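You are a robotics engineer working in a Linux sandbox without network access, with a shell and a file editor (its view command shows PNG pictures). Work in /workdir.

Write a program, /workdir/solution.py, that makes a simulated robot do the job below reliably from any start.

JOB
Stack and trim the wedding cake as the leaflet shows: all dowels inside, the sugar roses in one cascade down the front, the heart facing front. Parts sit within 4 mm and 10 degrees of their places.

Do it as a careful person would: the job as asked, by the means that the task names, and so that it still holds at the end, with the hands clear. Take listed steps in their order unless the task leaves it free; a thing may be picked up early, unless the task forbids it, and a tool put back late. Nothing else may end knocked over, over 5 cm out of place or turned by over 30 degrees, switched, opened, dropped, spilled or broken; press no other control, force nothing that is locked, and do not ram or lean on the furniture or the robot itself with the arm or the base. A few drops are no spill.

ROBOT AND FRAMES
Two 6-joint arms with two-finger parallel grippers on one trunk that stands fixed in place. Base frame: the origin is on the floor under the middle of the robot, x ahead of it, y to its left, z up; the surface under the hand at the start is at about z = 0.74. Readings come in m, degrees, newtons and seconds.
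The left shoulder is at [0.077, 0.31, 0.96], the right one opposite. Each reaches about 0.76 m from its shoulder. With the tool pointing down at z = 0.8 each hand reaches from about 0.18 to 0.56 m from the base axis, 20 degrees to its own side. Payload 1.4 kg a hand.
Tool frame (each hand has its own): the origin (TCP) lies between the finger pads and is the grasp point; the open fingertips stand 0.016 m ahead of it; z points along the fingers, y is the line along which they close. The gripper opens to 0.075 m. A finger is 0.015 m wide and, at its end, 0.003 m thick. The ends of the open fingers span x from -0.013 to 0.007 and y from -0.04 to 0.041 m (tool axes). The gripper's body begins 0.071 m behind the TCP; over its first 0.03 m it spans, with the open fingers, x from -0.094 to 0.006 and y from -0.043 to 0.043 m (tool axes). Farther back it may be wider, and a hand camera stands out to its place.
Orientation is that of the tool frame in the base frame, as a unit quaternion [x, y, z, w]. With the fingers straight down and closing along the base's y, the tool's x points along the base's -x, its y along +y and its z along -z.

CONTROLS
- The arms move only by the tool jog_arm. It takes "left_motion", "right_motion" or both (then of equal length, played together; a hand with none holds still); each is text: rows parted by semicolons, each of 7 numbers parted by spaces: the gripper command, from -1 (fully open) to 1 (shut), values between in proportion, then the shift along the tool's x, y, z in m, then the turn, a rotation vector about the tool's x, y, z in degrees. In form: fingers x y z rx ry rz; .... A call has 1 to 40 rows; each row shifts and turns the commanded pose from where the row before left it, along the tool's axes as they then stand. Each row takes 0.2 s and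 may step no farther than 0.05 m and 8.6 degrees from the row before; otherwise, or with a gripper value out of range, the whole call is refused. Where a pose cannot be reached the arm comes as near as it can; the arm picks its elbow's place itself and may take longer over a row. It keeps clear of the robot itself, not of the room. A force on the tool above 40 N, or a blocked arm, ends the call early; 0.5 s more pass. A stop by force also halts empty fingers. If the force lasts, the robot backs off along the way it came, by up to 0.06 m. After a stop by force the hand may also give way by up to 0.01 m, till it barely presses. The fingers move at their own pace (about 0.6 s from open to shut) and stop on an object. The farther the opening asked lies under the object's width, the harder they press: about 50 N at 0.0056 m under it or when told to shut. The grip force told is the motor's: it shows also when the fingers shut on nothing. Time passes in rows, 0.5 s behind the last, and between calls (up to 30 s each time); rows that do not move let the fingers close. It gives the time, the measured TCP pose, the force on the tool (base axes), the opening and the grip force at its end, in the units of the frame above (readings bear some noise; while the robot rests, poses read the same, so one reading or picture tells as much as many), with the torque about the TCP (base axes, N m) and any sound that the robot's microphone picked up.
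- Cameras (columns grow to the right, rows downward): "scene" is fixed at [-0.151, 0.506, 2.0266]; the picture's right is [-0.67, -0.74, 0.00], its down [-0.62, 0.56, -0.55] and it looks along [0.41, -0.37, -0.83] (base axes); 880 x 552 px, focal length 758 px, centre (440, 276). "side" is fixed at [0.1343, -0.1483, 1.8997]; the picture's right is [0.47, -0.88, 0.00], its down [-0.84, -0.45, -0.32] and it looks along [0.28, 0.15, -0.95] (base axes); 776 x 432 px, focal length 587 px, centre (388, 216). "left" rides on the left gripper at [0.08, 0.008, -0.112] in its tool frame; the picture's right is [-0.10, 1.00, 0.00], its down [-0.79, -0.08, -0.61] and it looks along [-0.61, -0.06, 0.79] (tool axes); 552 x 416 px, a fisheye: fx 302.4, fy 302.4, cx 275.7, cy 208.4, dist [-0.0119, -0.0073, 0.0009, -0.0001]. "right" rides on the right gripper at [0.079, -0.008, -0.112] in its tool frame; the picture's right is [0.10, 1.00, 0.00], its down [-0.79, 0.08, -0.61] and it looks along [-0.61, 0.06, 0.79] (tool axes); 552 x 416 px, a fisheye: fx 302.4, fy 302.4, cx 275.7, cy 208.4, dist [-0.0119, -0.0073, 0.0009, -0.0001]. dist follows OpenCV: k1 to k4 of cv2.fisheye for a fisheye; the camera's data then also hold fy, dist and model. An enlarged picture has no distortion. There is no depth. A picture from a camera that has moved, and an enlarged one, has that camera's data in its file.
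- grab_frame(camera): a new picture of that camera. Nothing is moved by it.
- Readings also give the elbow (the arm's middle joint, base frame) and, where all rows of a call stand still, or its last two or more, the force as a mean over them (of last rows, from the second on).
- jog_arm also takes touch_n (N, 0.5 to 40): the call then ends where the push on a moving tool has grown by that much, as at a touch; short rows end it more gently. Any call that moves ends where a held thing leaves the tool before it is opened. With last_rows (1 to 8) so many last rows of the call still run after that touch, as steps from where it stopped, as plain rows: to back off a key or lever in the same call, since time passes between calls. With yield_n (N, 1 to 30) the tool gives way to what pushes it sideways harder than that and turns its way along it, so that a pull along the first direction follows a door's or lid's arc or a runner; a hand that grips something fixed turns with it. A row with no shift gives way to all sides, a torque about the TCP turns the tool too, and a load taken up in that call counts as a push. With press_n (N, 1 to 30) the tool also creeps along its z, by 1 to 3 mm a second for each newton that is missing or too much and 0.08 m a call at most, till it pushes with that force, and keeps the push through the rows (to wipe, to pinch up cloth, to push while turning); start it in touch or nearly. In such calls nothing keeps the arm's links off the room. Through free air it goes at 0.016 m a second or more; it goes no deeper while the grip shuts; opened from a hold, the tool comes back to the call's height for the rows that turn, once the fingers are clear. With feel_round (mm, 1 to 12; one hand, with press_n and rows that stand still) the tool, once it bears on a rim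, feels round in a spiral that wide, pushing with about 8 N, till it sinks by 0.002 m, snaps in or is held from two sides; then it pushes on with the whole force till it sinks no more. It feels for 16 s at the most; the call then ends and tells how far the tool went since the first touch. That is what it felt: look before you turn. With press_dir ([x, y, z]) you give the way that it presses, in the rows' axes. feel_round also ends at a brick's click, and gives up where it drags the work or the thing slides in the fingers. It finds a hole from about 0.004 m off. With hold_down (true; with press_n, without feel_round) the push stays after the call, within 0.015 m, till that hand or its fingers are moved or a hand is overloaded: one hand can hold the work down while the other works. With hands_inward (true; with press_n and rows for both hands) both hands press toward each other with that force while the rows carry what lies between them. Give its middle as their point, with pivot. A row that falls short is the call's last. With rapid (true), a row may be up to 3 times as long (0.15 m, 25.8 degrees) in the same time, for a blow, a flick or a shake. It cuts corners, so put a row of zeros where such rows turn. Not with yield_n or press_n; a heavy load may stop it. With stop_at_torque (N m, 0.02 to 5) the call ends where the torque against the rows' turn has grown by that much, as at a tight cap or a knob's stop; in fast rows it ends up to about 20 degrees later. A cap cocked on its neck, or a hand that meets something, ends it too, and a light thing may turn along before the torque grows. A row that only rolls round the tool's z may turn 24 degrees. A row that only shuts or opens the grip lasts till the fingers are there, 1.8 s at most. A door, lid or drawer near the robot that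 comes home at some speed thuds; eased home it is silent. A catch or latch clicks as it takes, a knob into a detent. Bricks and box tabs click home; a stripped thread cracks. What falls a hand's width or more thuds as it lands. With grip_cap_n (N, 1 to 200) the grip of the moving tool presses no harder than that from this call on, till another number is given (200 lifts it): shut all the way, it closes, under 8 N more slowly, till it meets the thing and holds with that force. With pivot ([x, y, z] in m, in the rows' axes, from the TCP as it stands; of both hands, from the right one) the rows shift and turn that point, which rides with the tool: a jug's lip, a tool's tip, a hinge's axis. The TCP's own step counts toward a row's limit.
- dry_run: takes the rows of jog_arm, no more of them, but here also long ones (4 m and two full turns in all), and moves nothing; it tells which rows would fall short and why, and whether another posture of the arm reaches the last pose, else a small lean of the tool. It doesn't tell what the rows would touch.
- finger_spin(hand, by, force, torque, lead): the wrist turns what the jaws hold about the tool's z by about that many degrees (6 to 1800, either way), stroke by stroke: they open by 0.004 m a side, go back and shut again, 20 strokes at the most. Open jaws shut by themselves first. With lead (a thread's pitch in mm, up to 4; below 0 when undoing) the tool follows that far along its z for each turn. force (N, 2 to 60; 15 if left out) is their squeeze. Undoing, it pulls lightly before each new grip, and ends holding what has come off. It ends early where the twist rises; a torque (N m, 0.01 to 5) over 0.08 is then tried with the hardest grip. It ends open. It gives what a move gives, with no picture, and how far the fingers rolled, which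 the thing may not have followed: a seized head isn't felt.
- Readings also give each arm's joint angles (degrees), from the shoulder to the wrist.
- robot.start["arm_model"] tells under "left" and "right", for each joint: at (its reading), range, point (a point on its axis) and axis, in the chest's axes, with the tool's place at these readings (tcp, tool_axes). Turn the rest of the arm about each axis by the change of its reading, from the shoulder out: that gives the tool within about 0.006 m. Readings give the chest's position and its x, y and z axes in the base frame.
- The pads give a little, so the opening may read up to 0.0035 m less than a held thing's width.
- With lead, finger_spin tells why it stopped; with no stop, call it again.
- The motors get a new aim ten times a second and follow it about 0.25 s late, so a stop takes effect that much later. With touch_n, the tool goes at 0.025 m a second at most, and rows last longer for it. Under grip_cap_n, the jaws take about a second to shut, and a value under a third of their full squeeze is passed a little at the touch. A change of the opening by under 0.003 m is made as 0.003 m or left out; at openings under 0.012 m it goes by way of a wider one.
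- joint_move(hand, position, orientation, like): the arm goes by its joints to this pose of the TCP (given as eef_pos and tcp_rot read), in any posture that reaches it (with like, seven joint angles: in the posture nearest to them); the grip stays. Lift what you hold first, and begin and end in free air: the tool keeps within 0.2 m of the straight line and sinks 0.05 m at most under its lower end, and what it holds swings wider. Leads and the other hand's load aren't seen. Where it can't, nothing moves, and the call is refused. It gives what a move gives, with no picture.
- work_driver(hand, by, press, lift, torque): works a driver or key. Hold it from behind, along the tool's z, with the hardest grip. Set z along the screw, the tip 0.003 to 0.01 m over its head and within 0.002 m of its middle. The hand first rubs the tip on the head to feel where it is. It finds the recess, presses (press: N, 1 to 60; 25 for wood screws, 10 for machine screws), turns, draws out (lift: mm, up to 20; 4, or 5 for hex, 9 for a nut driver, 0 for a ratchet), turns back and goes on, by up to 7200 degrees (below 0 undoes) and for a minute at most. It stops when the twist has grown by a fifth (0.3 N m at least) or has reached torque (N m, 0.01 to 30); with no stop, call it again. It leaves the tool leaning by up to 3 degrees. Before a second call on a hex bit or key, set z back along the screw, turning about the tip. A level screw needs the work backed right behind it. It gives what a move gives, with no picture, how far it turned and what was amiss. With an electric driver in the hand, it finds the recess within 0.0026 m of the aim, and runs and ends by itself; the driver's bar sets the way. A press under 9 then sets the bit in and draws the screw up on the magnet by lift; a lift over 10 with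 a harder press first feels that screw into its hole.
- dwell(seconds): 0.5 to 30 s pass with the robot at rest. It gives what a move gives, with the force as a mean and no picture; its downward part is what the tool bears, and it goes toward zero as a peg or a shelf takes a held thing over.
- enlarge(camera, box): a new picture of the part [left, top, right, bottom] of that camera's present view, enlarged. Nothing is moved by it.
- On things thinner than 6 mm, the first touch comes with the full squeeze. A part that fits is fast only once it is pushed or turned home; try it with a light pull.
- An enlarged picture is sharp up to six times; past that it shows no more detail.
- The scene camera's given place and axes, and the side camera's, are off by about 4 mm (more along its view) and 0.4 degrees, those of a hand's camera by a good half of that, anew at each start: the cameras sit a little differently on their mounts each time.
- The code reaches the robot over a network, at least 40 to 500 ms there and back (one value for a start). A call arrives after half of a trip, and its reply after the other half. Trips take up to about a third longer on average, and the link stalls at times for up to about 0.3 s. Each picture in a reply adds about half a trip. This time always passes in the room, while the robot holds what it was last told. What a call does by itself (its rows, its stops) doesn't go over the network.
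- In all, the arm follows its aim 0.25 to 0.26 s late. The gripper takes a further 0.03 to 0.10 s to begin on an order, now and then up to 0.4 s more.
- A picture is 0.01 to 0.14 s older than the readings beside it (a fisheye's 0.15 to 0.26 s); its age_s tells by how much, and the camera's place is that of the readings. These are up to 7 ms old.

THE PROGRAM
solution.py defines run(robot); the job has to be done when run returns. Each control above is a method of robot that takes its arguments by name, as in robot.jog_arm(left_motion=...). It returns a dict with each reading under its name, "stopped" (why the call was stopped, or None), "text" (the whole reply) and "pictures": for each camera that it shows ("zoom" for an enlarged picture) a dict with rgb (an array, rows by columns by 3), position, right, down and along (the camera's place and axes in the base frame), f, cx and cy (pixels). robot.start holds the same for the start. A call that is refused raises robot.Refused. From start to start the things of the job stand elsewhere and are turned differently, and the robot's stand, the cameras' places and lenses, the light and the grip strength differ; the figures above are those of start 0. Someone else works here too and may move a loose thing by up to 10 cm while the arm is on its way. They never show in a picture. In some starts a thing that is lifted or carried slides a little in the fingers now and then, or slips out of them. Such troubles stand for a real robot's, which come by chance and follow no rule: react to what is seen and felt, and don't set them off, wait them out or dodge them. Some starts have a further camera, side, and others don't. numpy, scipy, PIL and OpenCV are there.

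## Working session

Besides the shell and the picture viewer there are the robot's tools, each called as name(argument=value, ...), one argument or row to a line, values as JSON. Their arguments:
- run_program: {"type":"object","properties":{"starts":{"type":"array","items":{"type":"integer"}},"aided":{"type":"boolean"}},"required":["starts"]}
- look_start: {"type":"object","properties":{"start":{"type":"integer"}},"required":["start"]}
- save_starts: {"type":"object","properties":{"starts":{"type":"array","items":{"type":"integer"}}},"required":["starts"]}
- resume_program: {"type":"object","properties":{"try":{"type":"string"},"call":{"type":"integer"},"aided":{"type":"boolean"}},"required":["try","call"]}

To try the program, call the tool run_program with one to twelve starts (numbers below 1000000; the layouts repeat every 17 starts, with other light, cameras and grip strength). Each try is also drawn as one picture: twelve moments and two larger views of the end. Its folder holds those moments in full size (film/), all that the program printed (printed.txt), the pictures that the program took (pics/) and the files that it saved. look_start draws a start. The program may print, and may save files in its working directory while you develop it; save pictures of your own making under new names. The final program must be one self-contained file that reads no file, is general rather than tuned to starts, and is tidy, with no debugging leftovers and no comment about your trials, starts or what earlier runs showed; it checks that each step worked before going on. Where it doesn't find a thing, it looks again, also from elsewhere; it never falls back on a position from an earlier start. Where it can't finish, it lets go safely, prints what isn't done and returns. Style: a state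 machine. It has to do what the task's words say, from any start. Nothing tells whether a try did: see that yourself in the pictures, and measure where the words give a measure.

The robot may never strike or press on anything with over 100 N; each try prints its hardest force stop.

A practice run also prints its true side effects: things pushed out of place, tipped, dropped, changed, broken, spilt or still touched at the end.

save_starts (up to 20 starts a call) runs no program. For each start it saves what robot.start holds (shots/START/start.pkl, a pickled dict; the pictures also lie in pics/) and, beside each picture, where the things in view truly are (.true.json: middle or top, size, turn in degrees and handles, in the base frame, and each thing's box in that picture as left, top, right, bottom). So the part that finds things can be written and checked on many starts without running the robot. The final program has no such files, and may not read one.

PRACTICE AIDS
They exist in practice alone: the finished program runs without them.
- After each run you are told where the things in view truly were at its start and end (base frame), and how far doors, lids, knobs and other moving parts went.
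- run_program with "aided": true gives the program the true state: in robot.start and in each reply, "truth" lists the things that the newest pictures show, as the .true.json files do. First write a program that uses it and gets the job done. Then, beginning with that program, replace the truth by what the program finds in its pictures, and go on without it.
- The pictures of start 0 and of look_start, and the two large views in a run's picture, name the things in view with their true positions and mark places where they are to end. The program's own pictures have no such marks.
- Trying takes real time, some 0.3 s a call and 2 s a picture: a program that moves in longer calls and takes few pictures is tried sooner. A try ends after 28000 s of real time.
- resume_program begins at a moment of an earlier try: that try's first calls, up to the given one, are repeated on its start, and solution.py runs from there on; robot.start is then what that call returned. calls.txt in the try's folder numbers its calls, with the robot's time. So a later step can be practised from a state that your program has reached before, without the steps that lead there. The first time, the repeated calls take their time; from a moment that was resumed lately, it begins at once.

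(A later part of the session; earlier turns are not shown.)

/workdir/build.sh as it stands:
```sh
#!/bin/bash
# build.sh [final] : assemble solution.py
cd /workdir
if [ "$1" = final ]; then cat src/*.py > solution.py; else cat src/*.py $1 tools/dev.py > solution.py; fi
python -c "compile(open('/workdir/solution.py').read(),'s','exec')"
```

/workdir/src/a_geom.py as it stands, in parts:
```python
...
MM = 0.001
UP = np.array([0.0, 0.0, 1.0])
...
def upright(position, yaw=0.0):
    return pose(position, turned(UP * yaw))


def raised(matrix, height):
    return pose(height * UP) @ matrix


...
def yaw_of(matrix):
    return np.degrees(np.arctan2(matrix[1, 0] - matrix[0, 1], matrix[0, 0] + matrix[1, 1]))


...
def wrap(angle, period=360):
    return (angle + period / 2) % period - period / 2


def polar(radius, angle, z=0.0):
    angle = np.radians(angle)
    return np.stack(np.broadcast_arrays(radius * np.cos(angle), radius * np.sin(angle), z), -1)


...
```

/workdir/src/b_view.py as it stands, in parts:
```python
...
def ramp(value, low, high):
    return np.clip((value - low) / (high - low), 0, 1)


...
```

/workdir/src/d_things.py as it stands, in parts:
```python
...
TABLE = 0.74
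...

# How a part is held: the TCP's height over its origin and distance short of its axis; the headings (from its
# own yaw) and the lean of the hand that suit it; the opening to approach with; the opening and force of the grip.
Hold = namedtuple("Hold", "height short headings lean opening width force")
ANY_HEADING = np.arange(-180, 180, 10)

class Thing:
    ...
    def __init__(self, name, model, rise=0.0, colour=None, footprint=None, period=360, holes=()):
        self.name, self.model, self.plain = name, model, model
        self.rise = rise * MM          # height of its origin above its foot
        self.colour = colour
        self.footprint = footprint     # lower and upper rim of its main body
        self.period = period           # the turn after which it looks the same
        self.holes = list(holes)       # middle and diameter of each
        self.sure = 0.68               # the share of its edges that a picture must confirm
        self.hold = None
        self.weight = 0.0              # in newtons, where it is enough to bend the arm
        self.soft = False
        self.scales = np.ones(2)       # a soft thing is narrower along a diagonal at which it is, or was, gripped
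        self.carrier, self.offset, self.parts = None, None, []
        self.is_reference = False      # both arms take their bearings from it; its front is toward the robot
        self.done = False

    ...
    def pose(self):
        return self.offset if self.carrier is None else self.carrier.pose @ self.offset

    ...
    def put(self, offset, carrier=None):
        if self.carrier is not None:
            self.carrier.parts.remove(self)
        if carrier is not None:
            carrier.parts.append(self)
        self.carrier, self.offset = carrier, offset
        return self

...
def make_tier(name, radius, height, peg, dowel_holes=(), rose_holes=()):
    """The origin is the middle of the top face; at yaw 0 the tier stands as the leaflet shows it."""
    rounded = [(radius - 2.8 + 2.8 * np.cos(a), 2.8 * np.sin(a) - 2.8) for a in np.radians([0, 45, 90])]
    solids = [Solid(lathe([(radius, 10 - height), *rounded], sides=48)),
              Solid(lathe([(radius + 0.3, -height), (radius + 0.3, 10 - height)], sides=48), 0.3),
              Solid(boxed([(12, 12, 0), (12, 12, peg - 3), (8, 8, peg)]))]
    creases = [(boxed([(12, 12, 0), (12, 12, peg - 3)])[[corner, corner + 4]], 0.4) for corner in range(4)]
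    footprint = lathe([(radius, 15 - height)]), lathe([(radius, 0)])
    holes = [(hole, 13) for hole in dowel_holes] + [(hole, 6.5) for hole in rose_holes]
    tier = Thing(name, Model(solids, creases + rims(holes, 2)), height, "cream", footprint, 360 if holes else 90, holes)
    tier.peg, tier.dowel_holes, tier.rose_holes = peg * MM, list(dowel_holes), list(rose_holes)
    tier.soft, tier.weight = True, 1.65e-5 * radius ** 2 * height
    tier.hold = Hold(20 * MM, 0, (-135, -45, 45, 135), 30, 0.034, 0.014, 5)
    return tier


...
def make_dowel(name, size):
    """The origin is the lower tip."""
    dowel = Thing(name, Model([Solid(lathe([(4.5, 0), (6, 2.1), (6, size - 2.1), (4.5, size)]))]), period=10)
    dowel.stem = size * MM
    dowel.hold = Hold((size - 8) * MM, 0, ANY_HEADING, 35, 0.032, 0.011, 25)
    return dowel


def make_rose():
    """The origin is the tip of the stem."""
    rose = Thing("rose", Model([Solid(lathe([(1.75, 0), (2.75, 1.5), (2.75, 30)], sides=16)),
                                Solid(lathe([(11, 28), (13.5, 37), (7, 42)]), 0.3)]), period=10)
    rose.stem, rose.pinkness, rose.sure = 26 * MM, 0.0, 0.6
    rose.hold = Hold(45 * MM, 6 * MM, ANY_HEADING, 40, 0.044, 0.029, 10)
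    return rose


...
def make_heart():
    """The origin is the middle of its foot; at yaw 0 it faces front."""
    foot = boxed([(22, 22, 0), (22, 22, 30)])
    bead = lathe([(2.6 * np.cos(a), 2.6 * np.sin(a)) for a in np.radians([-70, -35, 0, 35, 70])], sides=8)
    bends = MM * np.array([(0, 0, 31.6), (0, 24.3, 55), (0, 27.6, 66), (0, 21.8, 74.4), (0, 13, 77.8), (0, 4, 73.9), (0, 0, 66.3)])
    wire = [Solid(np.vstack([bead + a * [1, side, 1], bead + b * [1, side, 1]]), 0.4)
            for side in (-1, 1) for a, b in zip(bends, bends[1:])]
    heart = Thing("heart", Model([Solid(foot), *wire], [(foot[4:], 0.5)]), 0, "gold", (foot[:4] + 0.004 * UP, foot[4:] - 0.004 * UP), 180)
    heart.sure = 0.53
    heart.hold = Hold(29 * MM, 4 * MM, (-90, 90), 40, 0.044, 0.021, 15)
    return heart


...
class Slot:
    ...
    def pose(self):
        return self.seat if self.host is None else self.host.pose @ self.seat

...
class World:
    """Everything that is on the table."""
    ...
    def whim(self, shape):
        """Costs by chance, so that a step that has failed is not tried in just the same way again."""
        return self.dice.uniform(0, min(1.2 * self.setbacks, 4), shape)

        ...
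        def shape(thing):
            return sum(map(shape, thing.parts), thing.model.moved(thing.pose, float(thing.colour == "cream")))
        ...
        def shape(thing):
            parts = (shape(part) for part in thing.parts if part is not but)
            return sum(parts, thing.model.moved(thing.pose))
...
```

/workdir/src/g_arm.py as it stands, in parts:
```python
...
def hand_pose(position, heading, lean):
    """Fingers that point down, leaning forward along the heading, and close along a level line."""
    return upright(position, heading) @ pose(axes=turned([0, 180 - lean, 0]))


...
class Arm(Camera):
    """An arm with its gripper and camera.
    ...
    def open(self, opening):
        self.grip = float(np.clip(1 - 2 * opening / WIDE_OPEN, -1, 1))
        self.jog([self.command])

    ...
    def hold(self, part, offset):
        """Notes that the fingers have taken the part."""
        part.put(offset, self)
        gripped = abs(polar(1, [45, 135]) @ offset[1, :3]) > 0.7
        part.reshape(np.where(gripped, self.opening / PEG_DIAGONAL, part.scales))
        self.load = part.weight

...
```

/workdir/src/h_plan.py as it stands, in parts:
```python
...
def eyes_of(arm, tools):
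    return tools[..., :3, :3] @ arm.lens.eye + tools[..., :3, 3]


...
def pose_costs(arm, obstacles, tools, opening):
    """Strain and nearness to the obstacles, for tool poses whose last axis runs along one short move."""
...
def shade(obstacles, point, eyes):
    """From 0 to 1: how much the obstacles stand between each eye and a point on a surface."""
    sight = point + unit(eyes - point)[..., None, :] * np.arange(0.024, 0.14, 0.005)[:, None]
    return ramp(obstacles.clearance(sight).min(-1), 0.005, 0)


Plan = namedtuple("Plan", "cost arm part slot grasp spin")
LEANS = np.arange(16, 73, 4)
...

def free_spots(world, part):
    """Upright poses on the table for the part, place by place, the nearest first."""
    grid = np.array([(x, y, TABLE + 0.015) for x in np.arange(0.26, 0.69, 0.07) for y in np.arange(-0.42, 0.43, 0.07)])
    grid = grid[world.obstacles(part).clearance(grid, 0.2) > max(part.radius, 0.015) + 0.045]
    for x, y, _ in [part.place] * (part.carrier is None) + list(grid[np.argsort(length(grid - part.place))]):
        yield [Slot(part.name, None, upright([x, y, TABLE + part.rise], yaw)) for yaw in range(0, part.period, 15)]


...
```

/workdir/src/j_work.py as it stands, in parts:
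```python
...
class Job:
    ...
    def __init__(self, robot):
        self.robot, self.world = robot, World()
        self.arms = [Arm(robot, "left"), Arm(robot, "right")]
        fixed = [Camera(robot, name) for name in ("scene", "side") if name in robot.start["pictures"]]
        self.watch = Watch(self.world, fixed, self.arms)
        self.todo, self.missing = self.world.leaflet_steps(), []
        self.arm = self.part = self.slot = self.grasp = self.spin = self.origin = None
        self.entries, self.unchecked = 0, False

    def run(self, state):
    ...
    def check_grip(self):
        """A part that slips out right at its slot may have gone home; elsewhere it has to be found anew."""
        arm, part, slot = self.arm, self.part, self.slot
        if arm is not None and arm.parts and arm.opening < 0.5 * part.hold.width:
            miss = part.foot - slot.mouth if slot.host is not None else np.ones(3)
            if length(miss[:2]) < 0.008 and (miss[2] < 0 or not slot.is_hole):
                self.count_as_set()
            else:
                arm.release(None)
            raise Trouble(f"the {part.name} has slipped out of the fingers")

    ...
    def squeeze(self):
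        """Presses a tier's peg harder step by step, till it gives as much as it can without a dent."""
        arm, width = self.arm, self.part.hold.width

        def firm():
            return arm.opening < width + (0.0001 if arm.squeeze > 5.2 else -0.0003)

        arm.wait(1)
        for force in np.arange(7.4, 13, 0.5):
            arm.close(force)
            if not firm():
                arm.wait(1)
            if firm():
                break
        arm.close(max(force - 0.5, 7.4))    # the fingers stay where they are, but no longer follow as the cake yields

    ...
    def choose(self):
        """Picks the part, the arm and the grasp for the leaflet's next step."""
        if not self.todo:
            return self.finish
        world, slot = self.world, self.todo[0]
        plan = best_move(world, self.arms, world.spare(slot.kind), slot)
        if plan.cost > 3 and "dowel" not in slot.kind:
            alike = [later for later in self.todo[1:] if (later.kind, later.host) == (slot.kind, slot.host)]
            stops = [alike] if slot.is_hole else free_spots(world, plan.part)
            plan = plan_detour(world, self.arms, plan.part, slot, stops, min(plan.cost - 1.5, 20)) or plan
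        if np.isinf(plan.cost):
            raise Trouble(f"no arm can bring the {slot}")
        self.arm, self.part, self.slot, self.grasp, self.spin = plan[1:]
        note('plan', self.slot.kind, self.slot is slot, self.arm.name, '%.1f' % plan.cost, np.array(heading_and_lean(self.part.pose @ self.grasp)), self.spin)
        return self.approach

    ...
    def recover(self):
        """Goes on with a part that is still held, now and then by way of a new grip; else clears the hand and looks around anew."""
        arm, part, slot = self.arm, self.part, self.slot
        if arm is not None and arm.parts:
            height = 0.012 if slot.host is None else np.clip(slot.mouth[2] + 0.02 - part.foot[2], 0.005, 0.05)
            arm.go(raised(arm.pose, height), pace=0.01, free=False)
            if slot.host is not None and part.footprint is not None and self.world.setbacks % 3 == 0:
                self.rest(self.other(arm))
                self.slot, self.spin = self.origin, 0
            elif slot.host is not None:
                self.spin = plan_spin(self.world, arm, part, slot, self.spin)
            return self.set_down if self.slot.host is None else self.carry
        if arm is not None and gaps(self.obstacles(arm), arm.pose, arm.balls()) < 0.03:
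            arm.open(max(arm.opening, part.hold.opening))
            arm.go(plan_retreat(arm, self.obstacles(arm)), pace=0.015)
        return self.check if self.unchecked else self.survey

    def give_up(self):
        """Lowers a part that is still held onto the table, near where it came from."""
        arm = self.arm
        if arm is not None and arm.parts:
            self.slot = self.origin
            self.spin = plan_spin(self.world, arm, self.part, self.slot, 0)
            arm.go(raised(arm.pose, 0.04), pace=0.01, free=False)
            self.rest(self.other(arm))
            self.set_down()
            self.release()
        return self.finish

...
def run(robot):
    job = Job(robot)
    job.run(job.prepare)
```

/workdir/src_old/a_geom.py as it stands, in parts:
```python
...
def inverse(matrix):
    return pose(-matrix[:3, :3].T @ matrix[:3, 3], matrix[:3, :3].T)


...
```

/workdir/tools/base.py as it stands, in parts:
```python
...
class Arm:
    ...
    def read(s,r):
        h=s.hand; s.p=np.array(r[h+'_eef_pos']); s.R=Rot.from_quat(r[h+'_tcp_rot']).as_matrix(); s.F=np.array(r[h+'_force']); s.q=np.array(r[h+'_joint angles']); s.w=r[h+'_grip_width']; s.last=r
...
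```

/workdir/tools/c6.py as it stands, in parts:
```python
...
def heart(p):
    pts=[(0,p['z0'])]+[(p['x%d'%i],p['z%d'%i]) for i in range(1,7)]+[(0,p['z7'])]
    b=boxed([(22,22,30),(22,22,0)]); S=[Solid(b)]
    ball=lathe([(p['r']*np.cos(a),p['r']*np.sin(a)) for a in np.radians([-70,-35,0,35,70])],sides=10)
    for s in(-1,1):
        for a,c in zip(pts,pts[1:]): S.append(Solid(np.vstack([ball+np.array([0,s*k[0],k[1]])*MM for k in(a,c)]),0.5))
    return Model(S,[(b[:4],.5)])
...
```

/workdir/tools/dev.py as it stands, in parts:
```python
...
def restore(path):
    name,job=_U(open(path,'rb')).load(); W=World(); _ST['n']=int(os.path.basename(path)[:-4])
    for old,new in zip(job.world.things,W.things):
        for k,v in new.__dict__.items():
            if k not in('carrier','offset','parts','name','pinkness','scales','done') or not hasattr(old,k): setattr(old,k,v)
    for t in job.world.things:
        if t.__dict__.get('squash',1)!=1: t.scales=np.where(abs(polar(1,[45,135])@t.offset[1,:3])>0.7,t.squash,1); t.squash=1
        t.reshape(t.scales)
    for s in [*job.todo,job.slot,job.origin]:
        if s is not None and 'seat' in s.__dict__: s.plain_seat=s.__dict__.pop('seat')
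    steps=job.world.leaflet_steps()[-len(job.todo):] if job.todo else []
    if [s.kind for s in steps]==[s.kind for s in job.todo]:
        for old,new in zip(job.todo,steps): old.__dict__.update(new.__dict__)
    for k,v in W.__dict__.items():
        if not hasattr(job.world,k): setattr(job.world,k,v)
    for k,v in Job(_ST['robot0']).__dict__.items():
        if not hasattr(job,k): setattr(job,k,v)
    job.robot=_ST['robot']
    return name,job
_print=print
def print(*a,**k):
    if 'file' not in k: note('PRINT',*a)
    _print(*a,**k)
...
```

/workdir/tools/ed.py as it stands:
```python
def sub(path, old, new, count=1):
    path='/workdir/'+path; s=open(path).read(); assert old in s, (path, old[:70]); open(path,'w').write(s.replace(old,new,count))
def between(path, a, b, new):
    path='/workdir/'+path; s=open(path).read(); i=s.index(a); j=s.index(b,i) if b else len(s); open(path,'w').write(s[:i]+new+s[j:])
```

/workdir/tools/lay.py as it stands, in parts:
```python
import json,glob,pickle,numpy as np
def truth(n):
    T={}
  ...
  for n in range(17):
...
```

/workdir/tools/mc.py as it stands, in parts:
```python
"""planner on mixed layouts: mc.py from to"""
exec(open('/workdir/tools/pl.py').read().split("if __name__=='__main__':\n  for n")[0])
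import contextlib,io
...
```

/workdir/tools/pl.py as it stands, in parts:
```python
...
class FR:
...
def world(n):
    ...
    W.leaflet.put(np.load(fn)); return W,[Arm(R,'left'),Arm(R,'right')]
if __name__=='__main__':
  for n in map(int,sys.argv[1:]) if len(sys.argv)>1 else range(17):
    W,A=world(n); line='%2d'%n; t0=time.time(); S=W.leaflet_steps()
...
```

```bash
cd /workdir && python - <<'E'
import sys; sys.path.insert(0,'tools')
from ed import *
between('src/d_things.py',"# How a part is held","ANY_HEADING =",'''# A way to hold a part: the TCP's height over its origin and distance short of its axis; the headings (from its
# own yaw) and the lean of the hand that suit it; the opening to approach with; the opening and force of the grip;
# the least lean that keeps the fingers clear of the part; and a cost for a way that is second best.
Hold = namedtuple("Hold", "height short headings lean opening width force least_lean cost", defaults=(0, 0))
''')
sub('src/d_things.py',"        self.hold = None\n","        self.holds = []\n")
sub('src/d_things.py',"tier.hold = Hold(20 * MM, 0, (-135, -45, 45, 135), 30, 0.034, 0.014, 5)","tier.holds = [Hold(20 * MM, 0, (-135, -45, 45, 135), 30, 0.034, 0.014, 5)]")
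sub('src/d_things.py',"dowel.hold = Hold((size - 8) * MM, 0, ANY_HEADING, 35, 0.032, 0.011, 25)","dowel.holds = [Hold((size - 8) * MM, 0, ANY_HEADING, 35, 0.032, 0.011, 25)]")
sub('src/d_things.py',"rose.hold = Hold(45 * MM, 6 * MM, ANY_HEADING, 40, 0.044, 0.029, 10)","rose.holds = [Hold(45 * MM, 6 * MM, ANY_HEADING, 40, 0.044, 0.029, 10)]")
sub('src/d_things.py',"    heart.hold = Hold(29 * MM, 4 * MM, (-90, 90), 40, 0.044, 0.021, 15)","""    heart.holds = [Hold(29 * MM, 4 * MM, (-90, 90), 40, 0.044, 0.021, 15),
                   Hold(27 * MM, 17.5 * MM, (0, 180), 48, 0.072, 0.021, 15, least_lean=44, cost=2)]""")
between('src/h_plan.py',"Plan = namedtuple","def free_spots",'''Plan = namedtuple("Plan", "cost arm part hold slot grasp spin")
LEANS = np.arange(16, 73, 4)


def placing_costs(world, arm, part, hold, slot, grasps):
    """For each of the tool's poses relative to the part, the cost of setting the part into the slot."""
    obstacles = world.obstacles(part)
    tools = np.stack([raised(slot.pose @ grasps, height) for height in (slot.let_go, slot.depth, slot.depth + 0.01)], -3)
    cost = pose_costs(arm, obstacles, tools, hold.width + 0.01)
    if slot.is_hole:
        cost += 3 * shade(obstacles, slot.mouth, eyes_of(arm, tools[..., 1, :, :]))
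    return cost + world.whim(cost.shape)


def plan_spin(world, arm, part, hold, slot, spin):
    """For a part that is already held, the turn about its own axis with which it lands best."""
    spins = spin + np.arange(0, 360, part.period)
    grasps = np.array([upright((0, 0, 0), spin) @ inverse(part.offset) for spin in spins])
    return spins[placing_costs(world, arm, part, hold, slot, grasps).argmin()]


def plan_move(world, arm, part, hold, slot):
    """The best grasp of this kind for this arm, and the turn about its own axis with which the part lands in the slot."""
    headings, leans = np.array(hold.headings), LEANS[LEANS >= hold.least_lean]
    grasps = np.array([[hand_pose(polar(-hold.short, heading, hold.height), heading, lean) for heading in headings] for lean in leans])
    tools = np.stack([raised(part.pose @ grasps, height) for height in (0, 0.03)], -3)
    pick = pose_costs(arm, world.obstacles(part), tools, hold.opening) + world.whim(grasps.shape[:2]) + hold.cost
    place = placing_costs(world, arm, part, hold, slot, grasps) + ((leans[:, None] - hold.lean) / 18) ** 2
    if slot.host is not None:
        place += 8 * ramp(leans, 52, 68)[:, None]    # the hand's camera would not see the cake
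    spins = headings - headings[:, None]
    total = np.where(spins % part.period == 0, pick[:, :, None] + place[:, None], np.inf)
    lean, start, end = np.unravel_index(total.argmin(), total.shape)
    return Plan(total.min(), arm, part, hold, slot, grasps[lean, start], spins[start, end])


def best_move(world, arms, parts, slot):
    plans = [plan_move(world, arm, part, hold, slot) for arm in arms for part in parts for hold in part.holds]
    return min(plans, key=lambda plan: plan.cost)


''')
s=open('src/j_work.py').read()
s=s.replace('self.part.hold.','self.hold.').replace('part.hold.','self.hold.')
s=s.replace("self.arm = self.part = self.slot = self.grasp = self.spin = self.origin = None","self.arm = self.part = self.hold = self.slot = self.grasp = self.spin = self.origin = None")
s=s.replace("self.arm, self.part, self.slot, self.grasp, self.spin = plan[1:]","self.arm, self.part, self.hold, self.slot, self.grasp, self.spin = plan[1:]")
s=s.replace("plan_spin(self.world, arm, part, slot, self.spin)","plan_spin(self.world, arm, part, self.hold, slot, self.spin)").replace("plan_spin(self.world, arm, self.part, self.slot, 0)","plan_spin(self.world, arm, self.part, self.hold, self.slot, 0)")
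open('src/j_work.py','w').write(s)
sub('tools/dev.py',"    job.robot=_ST['robot']\n","    job.robot=_ST['robot']\n    if job.hold is None and job.part is not None: job.hold=job.part.holds[0]\n")
E
grep -n "\.hold\b" src/*.py | grep -v "self.hold"; cat > x/e10.py <<'E'
def experiment(job,R):
    W=job.world; W.heart.holds=W.heart.holds[1:]
    if abs(wrap(yaw_of(W.small.offset)))>10: W.small.put(pose(W.small.rise*UP),W.medium)
    job.run(job.choose)
E
./build.sh x/e10.py; grep -H "plan heart" runs/04[45]*/log.txt | cut -c1-110; (timeout 300 python tools/mc.py 3 4; timeout 300 python tools/mc.py 8 9)& (timeout 300 python tools/mc.py 36 37;  timeout 300 python tools/mc.py 13 14); wait
```

```text
src/j_work.py:212:        arm.hold(part, offset)
runs/044_start205/log.txt:[590   973] plan heart False right 1.2 [-77.8  36. ] 0
runs/044_start205/log.txt:[608  1015] plan heart True right 2.1 [ 2.4 48. ] 180
runs/044_start206/log.txt:[611   817] plan heart True right 3.8 [-11.3  52. ] 0
runs/044_start207/log.txt:[625   911] plan heart True right 2.7 [-69.1  48. ] 0
runs/044_start208/log.txt:[596   904] plan heart True right 1.0 [-15.8  36. ] 0
runs/044_start209/log.txt:[612   942] plan heart True right 3.0 [57.6 48. ] 0
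runs/044_start218/log.txt:[573   900] plan heart True right 1.2 [-55.1  40. ] 0
runs/044_start219/log.txt:[547   717] plan heart True right 8.4 [-94.3  52. ] 0
runs/044_start220/log.txt:[640  1066] plan heart True left 2.2 [ 3.8 48. ] 180
runs/044_start544/log.txt:[721  1001] plan heart True right 0.9 [-42.3  40. ] 0
runs/045_start210/log.txt:[560   730] plan heart True right 4.6 [-122.2   36. ] 0
runs/045_start211/log.txt:[644   859] plan heart True right 1.2 [19.7 48. ] 180
runs/045_start212/log.txt:[566   794] plan heart True right 4.1 [-54.4  36. ] 180
runs/045_start213/log.txt:[610   882] plan heart False right 1.5 [ 7. 28.] 0
runs/045_start213/log.txt:[626   914] plan heart True right 1.7 [-44.8  48. ] 180
runs/045_start214/log.txt:[552   745] plan heart True right 1.3 [52.3 48. ] 180
runs/045_start215/log.txt:[598   787] plan heart True right 3.1 [-92.9  48. ] 0
runs/045_start216/log.txt:[591   976] plan heart True right 2.6 [-19.2  48. ] 180
runs/045_start217/log.txt:[639   800] plan heart True right 2.1 [-93.1  44. ] 180
runs/045_start225/log.txt:[630   789] plan heart True right 4.1 [-16.1  36. ] 180
runs/045_start235/log.txt:[623   878] plan heart True right 1.8 [-54.7  48. ] 180
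  3 c[40. -5.] 61s
 36 c[40. -5.] |heart [ 56. -51.] linf lean 16 76s
 13 c[50.  0.] 46s
  8 c[ 45. -10.] 62s
```

```bash
cd /workdir && echo /workdir/runs/044_start219/ck/547.pkl > resume.txt
```

```text
(no output)
```

resume_program(
  try="044_start219",
  call=547,
)

```text
start 219: the program ran to its end; ended at 775 s after 34 calls; force stops 0; side effects: none; picture: runs/049_start219/film.png
truly, at the start (base frame, m): long dowel middle [0.555, 0.382, 0.786], turned -70.0 degrees; long dowel middle [0.572, 0.335, 0.786], turned -70.0 degrees; long dowel middle [0.588, 0.288, 0.786], turned -70.0 degrees; long dowel middle [0.605, 0.241, 0.786], turned -70.0 degrees; medium cake tier middle [0.373, 0.23, 0.786], turned -109.0 degrees; short dowel middle [0.516, 0.341, 0.777], turned -70.0 degrees; short dowel middle [0.533, 0.294, 0.777], turned -70.0 degrees; short dowel middle [0.55, 0.247, 0.777], turned -70.0 degrees; small cake tier middle [0.318, -0.101, 0.78], turned -5.0 degrees; blue sugar rose middle [0.491, -0.2, 0.775], turned -81.0 degrees; pink sugar rose middle [0.5, -0.26, 0.775], turned -81.0 degrees; blue sugar rose middle [0.51, -0.319, 0.775], turned -81.0 degrees; pink sugar rose middle [0.442, -0.239, 0.775], turned -81.0 degrees; blue sugar rose middle [0.452, -0.298, 0.775], turned -81.0 degrees; heart topper middle [0.575, -0.428, 0.78], turned 86.0 degrees; sugar flower block middle [0.474, -0.264, 0.754], turned -81.0 degrees
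truly, at the end (base frame, m): long dowel middle [0.533, -0.033, 0.812], turned -99.0 degrees; long dowel middle [0.532, 0.032, 0.812], turned -109.0 degrees; long dowel middle [0.468, -0.032, 0.812], turned -111.0 degrees; long dowel middle [0.468, 0.032, 0.812], turned -89.0 degrees; medium cake tier middle [0.5, 0.0, 0.896], turned -92.0 degrees; short dowel middle [0.529, -0.001, 0.883], turned -104.0 degrees; short dowel middle [0.485, -0.025, 0.883], turned -78.0 degrees; short dowel middle [0.486, 0.026, 0.883], turned -122.0 degrees; small cake tier middle [0.501, 0.001, 0.952], turned -1.0 degrees; blue sugar rose middle [0.451, 0.073, 0.847], turned -101.0 degrees; pink sugar rose middle [0.443, -0.003, 0.909], turned -71.0 degrees; blue sugar rose middle [0.462, -0.042, 0.909], turned -31.0 degrees; pink sugar rose middle [0.421, 0.038, 0.847], turned -110.0 degrees; blue sugar rose middle [0.412, -0.007, 0.847], turned -65.0 degrees; heart topper middle [0.501, 0.001, 1.008], turned 88.0 degrees; sugar flower block middle [0.473, -0.264, 0.754], turned -80.0 degrees
The cake is finished.
```

```bash
cd /workdir && cut -c1-170 runs/049_start219/log.txt | grep -v "register"
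```

```text
[547     0] ===== choose
[547     0] plan heart True right 3.2 [-4.3 48. ] -180
[547     0] ===== approach
[548   727]   go right 1 [ 475.  -416.5  865.2] [-4.3 48. ] err [ 2.1 -1.4 -0.9] 0.2 w 38.2
[549   727] locate right heart q 0.78 [-0.1 -0.9 -0.1] [-0.7  0.6 10.5] at [ 573.4 -438.2  740. ] 178.6 corr [-2.1 -7.8 -9.7] [-1.3  1.9  3.7]
[549   727] ===== grip
[551   732]   go right 1 [ 555.9 -437.7  792. ] [-1.4 48. ] err [ 2.6 -1.   1.8] 0.7 w 72.0
[553   733]   go right 1 [ 555.9 -437.7  774. ] [-1.4 48. ] err [ 2.  -0.9  1.7] 0.4 w 72.0
[554   733] grasp miss [-8.3 -1.1 -4. ]
[555   735]   go right 1 [ 555.9 -437.7  767. ] [-1.4 48. ] err [ 0.4 -0.5 -0.1] 0.2 w 72.0
[556   735] grasp miss [-0.4 -0.7 -0. ]
[557   739] close right w 21.6 14.8
[558   741]   go right 1 [ 555.8 -438.7  796.5] [-1.2 47.9] err [-2.6  0.7 -6.1] 0.7 w 21.6 F [ 0.   0.3 -2.9]
[558   741] ===== carry
[559   748]   go right 6 [ 481.1    0.1 1043.5] [ 0.2 47.9] err [-2.1 -4.  -0.6] 0.4 w 21.6
[560   748] locate right large tier q 0.84 [-1.3  7.2 -1.1] [2.5 0.4 1.1] at [498.6   0.  850. ] -0.1 corr [-0.9 -5.3 -7.5] [0.6 1.9 2.2]
[561   750] post [2.  2.1 2.3 2.3] [-70.  52.]
[563   754]   go left 1 [ 427.4  175.4 1107.6] [-70.  52.] err [ 0.9 -0.6  1.1] 0.3 w 74.9
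[564   754] locate left large tier q 0.88 [  6.7 -12.8   1.6] [-1.  -0.6  0.5] at [498.6   0.  850. ] -0.1 corr [-12.8   3.2   3.3] [-1.7  0.7 -2.7]
[566   754] see_together q [89 94 74 89] sq [100. 100.] off [17.7  0.  26.1] lean 47.8 H [ 0.1 -0.1  0.6]
[566   754] miss [-2.3 -4.  25.6] tilt 2.6 yaw 0.1
[567   756]   go right 1 [ 480.9    0.  1030.1] [-0.1 47.8] err [-3.1  2.1 -1. ] 0.7 w 21.6
[569   756] see_together q [91 92 75 87] sq [100. 100.] off [17.7  0.1 26.2] lean 47.7 H [-0.1  0.1 -0.2]
[569   756] miss [-2.8  1.1 10.1] tilt 0.9 yaw 0.2
[569   756] ===== align
[570   758]   go right 1 [ 481.     0.3 1022.3] [-0.1 47.4] err [-0.5  0.4  2. ] 0.5 w 21.6
[572   758] see_together q [87 94 78 89] sq [100. 100.] off [17.5 -0.  26.2] lean 47.6 H [-0.1  0.3 -0.2]
[572   758] miss [-0.1  0.6  6.2] tilt 0.6 yaw 0.1
[572   758] ===== enter
[573   761]   go right 1 [ 481.1    0.3 1010.2] [-0.5 47.6] err [ 0.  -0.2  1.2] 0.0 w 21.6 F [3.6 4.1 1.3]
[575   761] see_together q [82 93 73 87] sq [100. 100.] off [17.5 -0.1 26.2] lean 47.6 H [ 0.1 -0.  -0.2]
[575   761] miss [-0.1 -0.2 -7.2] tilt 0.5 yaw 0.1
[575   761] ===== seat
[576   763]   go right 1 [481.1   0.3 995.2] [-0.6 47.6] err [-0.3 -0.2  2.4] 0.2 w 21.6 F [3.5 3.9 1.2]
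[576   763] ===== release
[578   767]   go right 1 [ 432.7    0.7 1032. ] [-0.7 47.8] err [0.2 1.1 4.5] 0.7 w 72.4
[578   767] ===== check
[579   767] heights [8.2 4.3 8.2 1.2 2.5 1.1 2.6 1.  2.1] best 0.82 at 0.0 yaw -0.2 left
[580   771]   go left 1 [ 270.  440. 1040.] [-25.  15.] err [ 0.3 -0.5  2.6] 1.0 w 74.9
[580   771] ===== choose
[580   771] ===== finish
[581   775]   go right 1 [ 270. -440. 1040.] [25. 15.] err [-1.2 -3.3 -4. ] 1.0 w 72.4
[581   775] PRINT The cake is finished.
[581   775] cpu 10
```

```bash
cd /workdir && cat > tools/mr.py <<'E'
exec(open('/workdir/tools/pl.py').read().split("if __name__=='__main__':\n  for n")[0])
np.set_printoptions(linewidth=200,precision=1)
W=World(); R=FR(0); arm=Arm(R,'right')
for part,yaws in ((W.small,range(0,90,10)),(W.medium,range(0,90,10)),(W.heart,range(0,180,15))):
  print(part.name,list(yaws))
  for r in (0.16,0.2,0.25,0.5,0.55,0.58,0.61,0.64,0.67,0.70,0.73):
    row=[]
    for yaw in yaws:
        part.put(upright([arm.root[0]+r,arm.root[1],TABLE+part.rise],yaw)); best=np.inf
        for hold in part.holds:
            G=np.array([[hand_pose(polar(-hold.short,h,hold.height),h,l) for h in hold.headings] for l in LEANS[LEANS>=hold.least_lean]])
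            T=np.stack([raised(part.pose@G,h) for h in (0,0.03)],-3); best=min(best,pose_costs(arm,W.obstacles(part),T,hold.opening).min())
        row.append(best); part.put(None)
    print('  ',r,np.array(row))
E
python tools/mr.py; python - <<'E'
import sys; sys.path.insert(0,'/workdir/tools')
from lay import truth
import numpy as np
for k in ('medium','small','heart'):
    print(k,sorted(round(float(np.hypot(t['centre'][0]-0.077,abs(t['centre'][1])-0.31)),2) for n in range(17) for t in truth(n) if k in t['name']))
E
```

```text
small tier [0, 10, 20, 30, 40, 50, 60, 70, 80]
   0.16 [1.1 1.1 1.1 1.2 1.3 1.3 1.2 1.1 1.1]
   0.2 [0.4 0.3 0.3 0.5 0.8 0.8 0.5 0.3 0.3]
   0.25 [0.2 0.1 0.1 0.  0.  0.  0.  0.1 0.1]
   0.5 [0.1 0.1 0.  0.  0.  0.  0.  0.  0.1]
   0.55 [0.1 0.1 0.  0.  0.  0.  0.  0.  0.1]
   0.58 [0.1 0.1 0.  0.  0.  0.  0.  0.  0.1]
   0.61 [0.1 0.1 0.  0.  0.  0.  0.  0.  0.1]
   0.64 [0.6 0.1 0.  0.  0.  0.  0.  0.  0.1]
   0.67 [2.4 0.8 0.2 0.  0.  0.  0.  0.2 0.8]
   0.7 [inf 3.  1.6 0.9 0.6 0.6 0.9 1.6 3. ]
   0.73 [inf inf inf 3.1 2.6 2.6 3.1 inf inf]
medium tier [0, 10, 20, 30, 40, 50, 60, 70, 80]
   0.16 [1.  1.  1.  1.1 1.2 1.2 1.1 1.  1. ]
   0.2 [0.3 0.3 0.2 0.4 0.7 0.7 0.4 0.2 0.3]
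   0.25 [0.2 0.1 0.1 0.  0.  0.  0.  0.1 0.1]
   0.5 [0.1 0.  0.  0.  0.  0.  0.  0.  0. ]
   0.55 [0.1 0.  0.  0.  0.  0.  0.  0.  0. ]
   0.58 [0.1 0.  0.  0.  0.  0.  0.  0.  0. ]
   0.61 [0.1 0.  0.  0.  0.  0.  0.  0.  0. ]
   0.64 [0.6 0.  0.  0.  0.  0.  0.  0.  0. ]
   0.67 [2.  0.8 0.2 0.  0.  0.  0.  0.2 0.8]
   0.7 [inf 2.6 1.4 0.8 0.6 0.6 0.8 1.4 2.6]
   0.73 [inf inf inf 2.7 2.2 2.2 2.7 inf inf]
heart [0, 15, 30, 45, 60, 75, 90, 105, 120, 135, 150, 165]
   0.16 [2.4 4.5 inf inf inf inf inf inf inf inf inf 4.5]
   0.2 [1.3 1.2 1.1 inf inf 3.9 inf 3.9 inf inf 1.1 1.2]
   0.25 [1.2 0.8 0.6 0.5 0.3 0.3 0.9 0.3 0.3 0.5 0.6 0.8]
   0.5 [0.3 0.3 0.3 0.3 0.1 0.1 0.1 0.1 0.1 0.3 0.3 0.3]
   0.55 [0.3 0.3 0.3 0.2 0.1 0.1 0.1 0.1 0.1 0.2 0.3 0.3]
   0.58 [0.3 0.3 0.3 0.3 0.1 0.1 0.1 0.1 0.1 0.3 0.3 0.3]
   0.61 [0.3 0.3 0.3 1.2 0.2 0.1 0.1 0.1 0.2 1.2 0.3 0.3]
   0.64 [0.3 0.4 1.1 3.3 1.5 0.6 0.4 0.6 1.5 3.3 1.1 0.4]
   0.67 [1.3 1.7 3.2 inf 4.2 2.5 2.1 2.5 4.2 inf 3.2 1.7]
   0.7 [4.3 4.8 inf inf inf inf inf inf inf inf inf 4.8]
   0.73 [inf inf inf inf inf inf inf inf inf inf inf inf]
medium [0.22, 0.24, 0.25, 0.26, 0.28, 0.28, 0.28, 0.28, 0.29, 0.29, 0.31, 0.31, 0.31, 0.31, 0.33, 0.34, 0.37]
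small [0.23, 0.25, 0.26, 0.26, 0.26, 0.27, 0.28, 0.29, 0.3, 0.3, 0.32, 0.33, 0.36, 0.4, 0.48, 0.56, 0.69]
heart [0.21, 0.22, 0.25, 0.31, 0.32, 0.33, 0.34, 0.35, 0.41, 0.44, 0.46, 0.47, 0.51, 0.53, 0.54, 0.54, 0.54]
```

```bash
cd /workdir && ./build.sh && cp -r src src_old/v26
```

```text
(no output)
```

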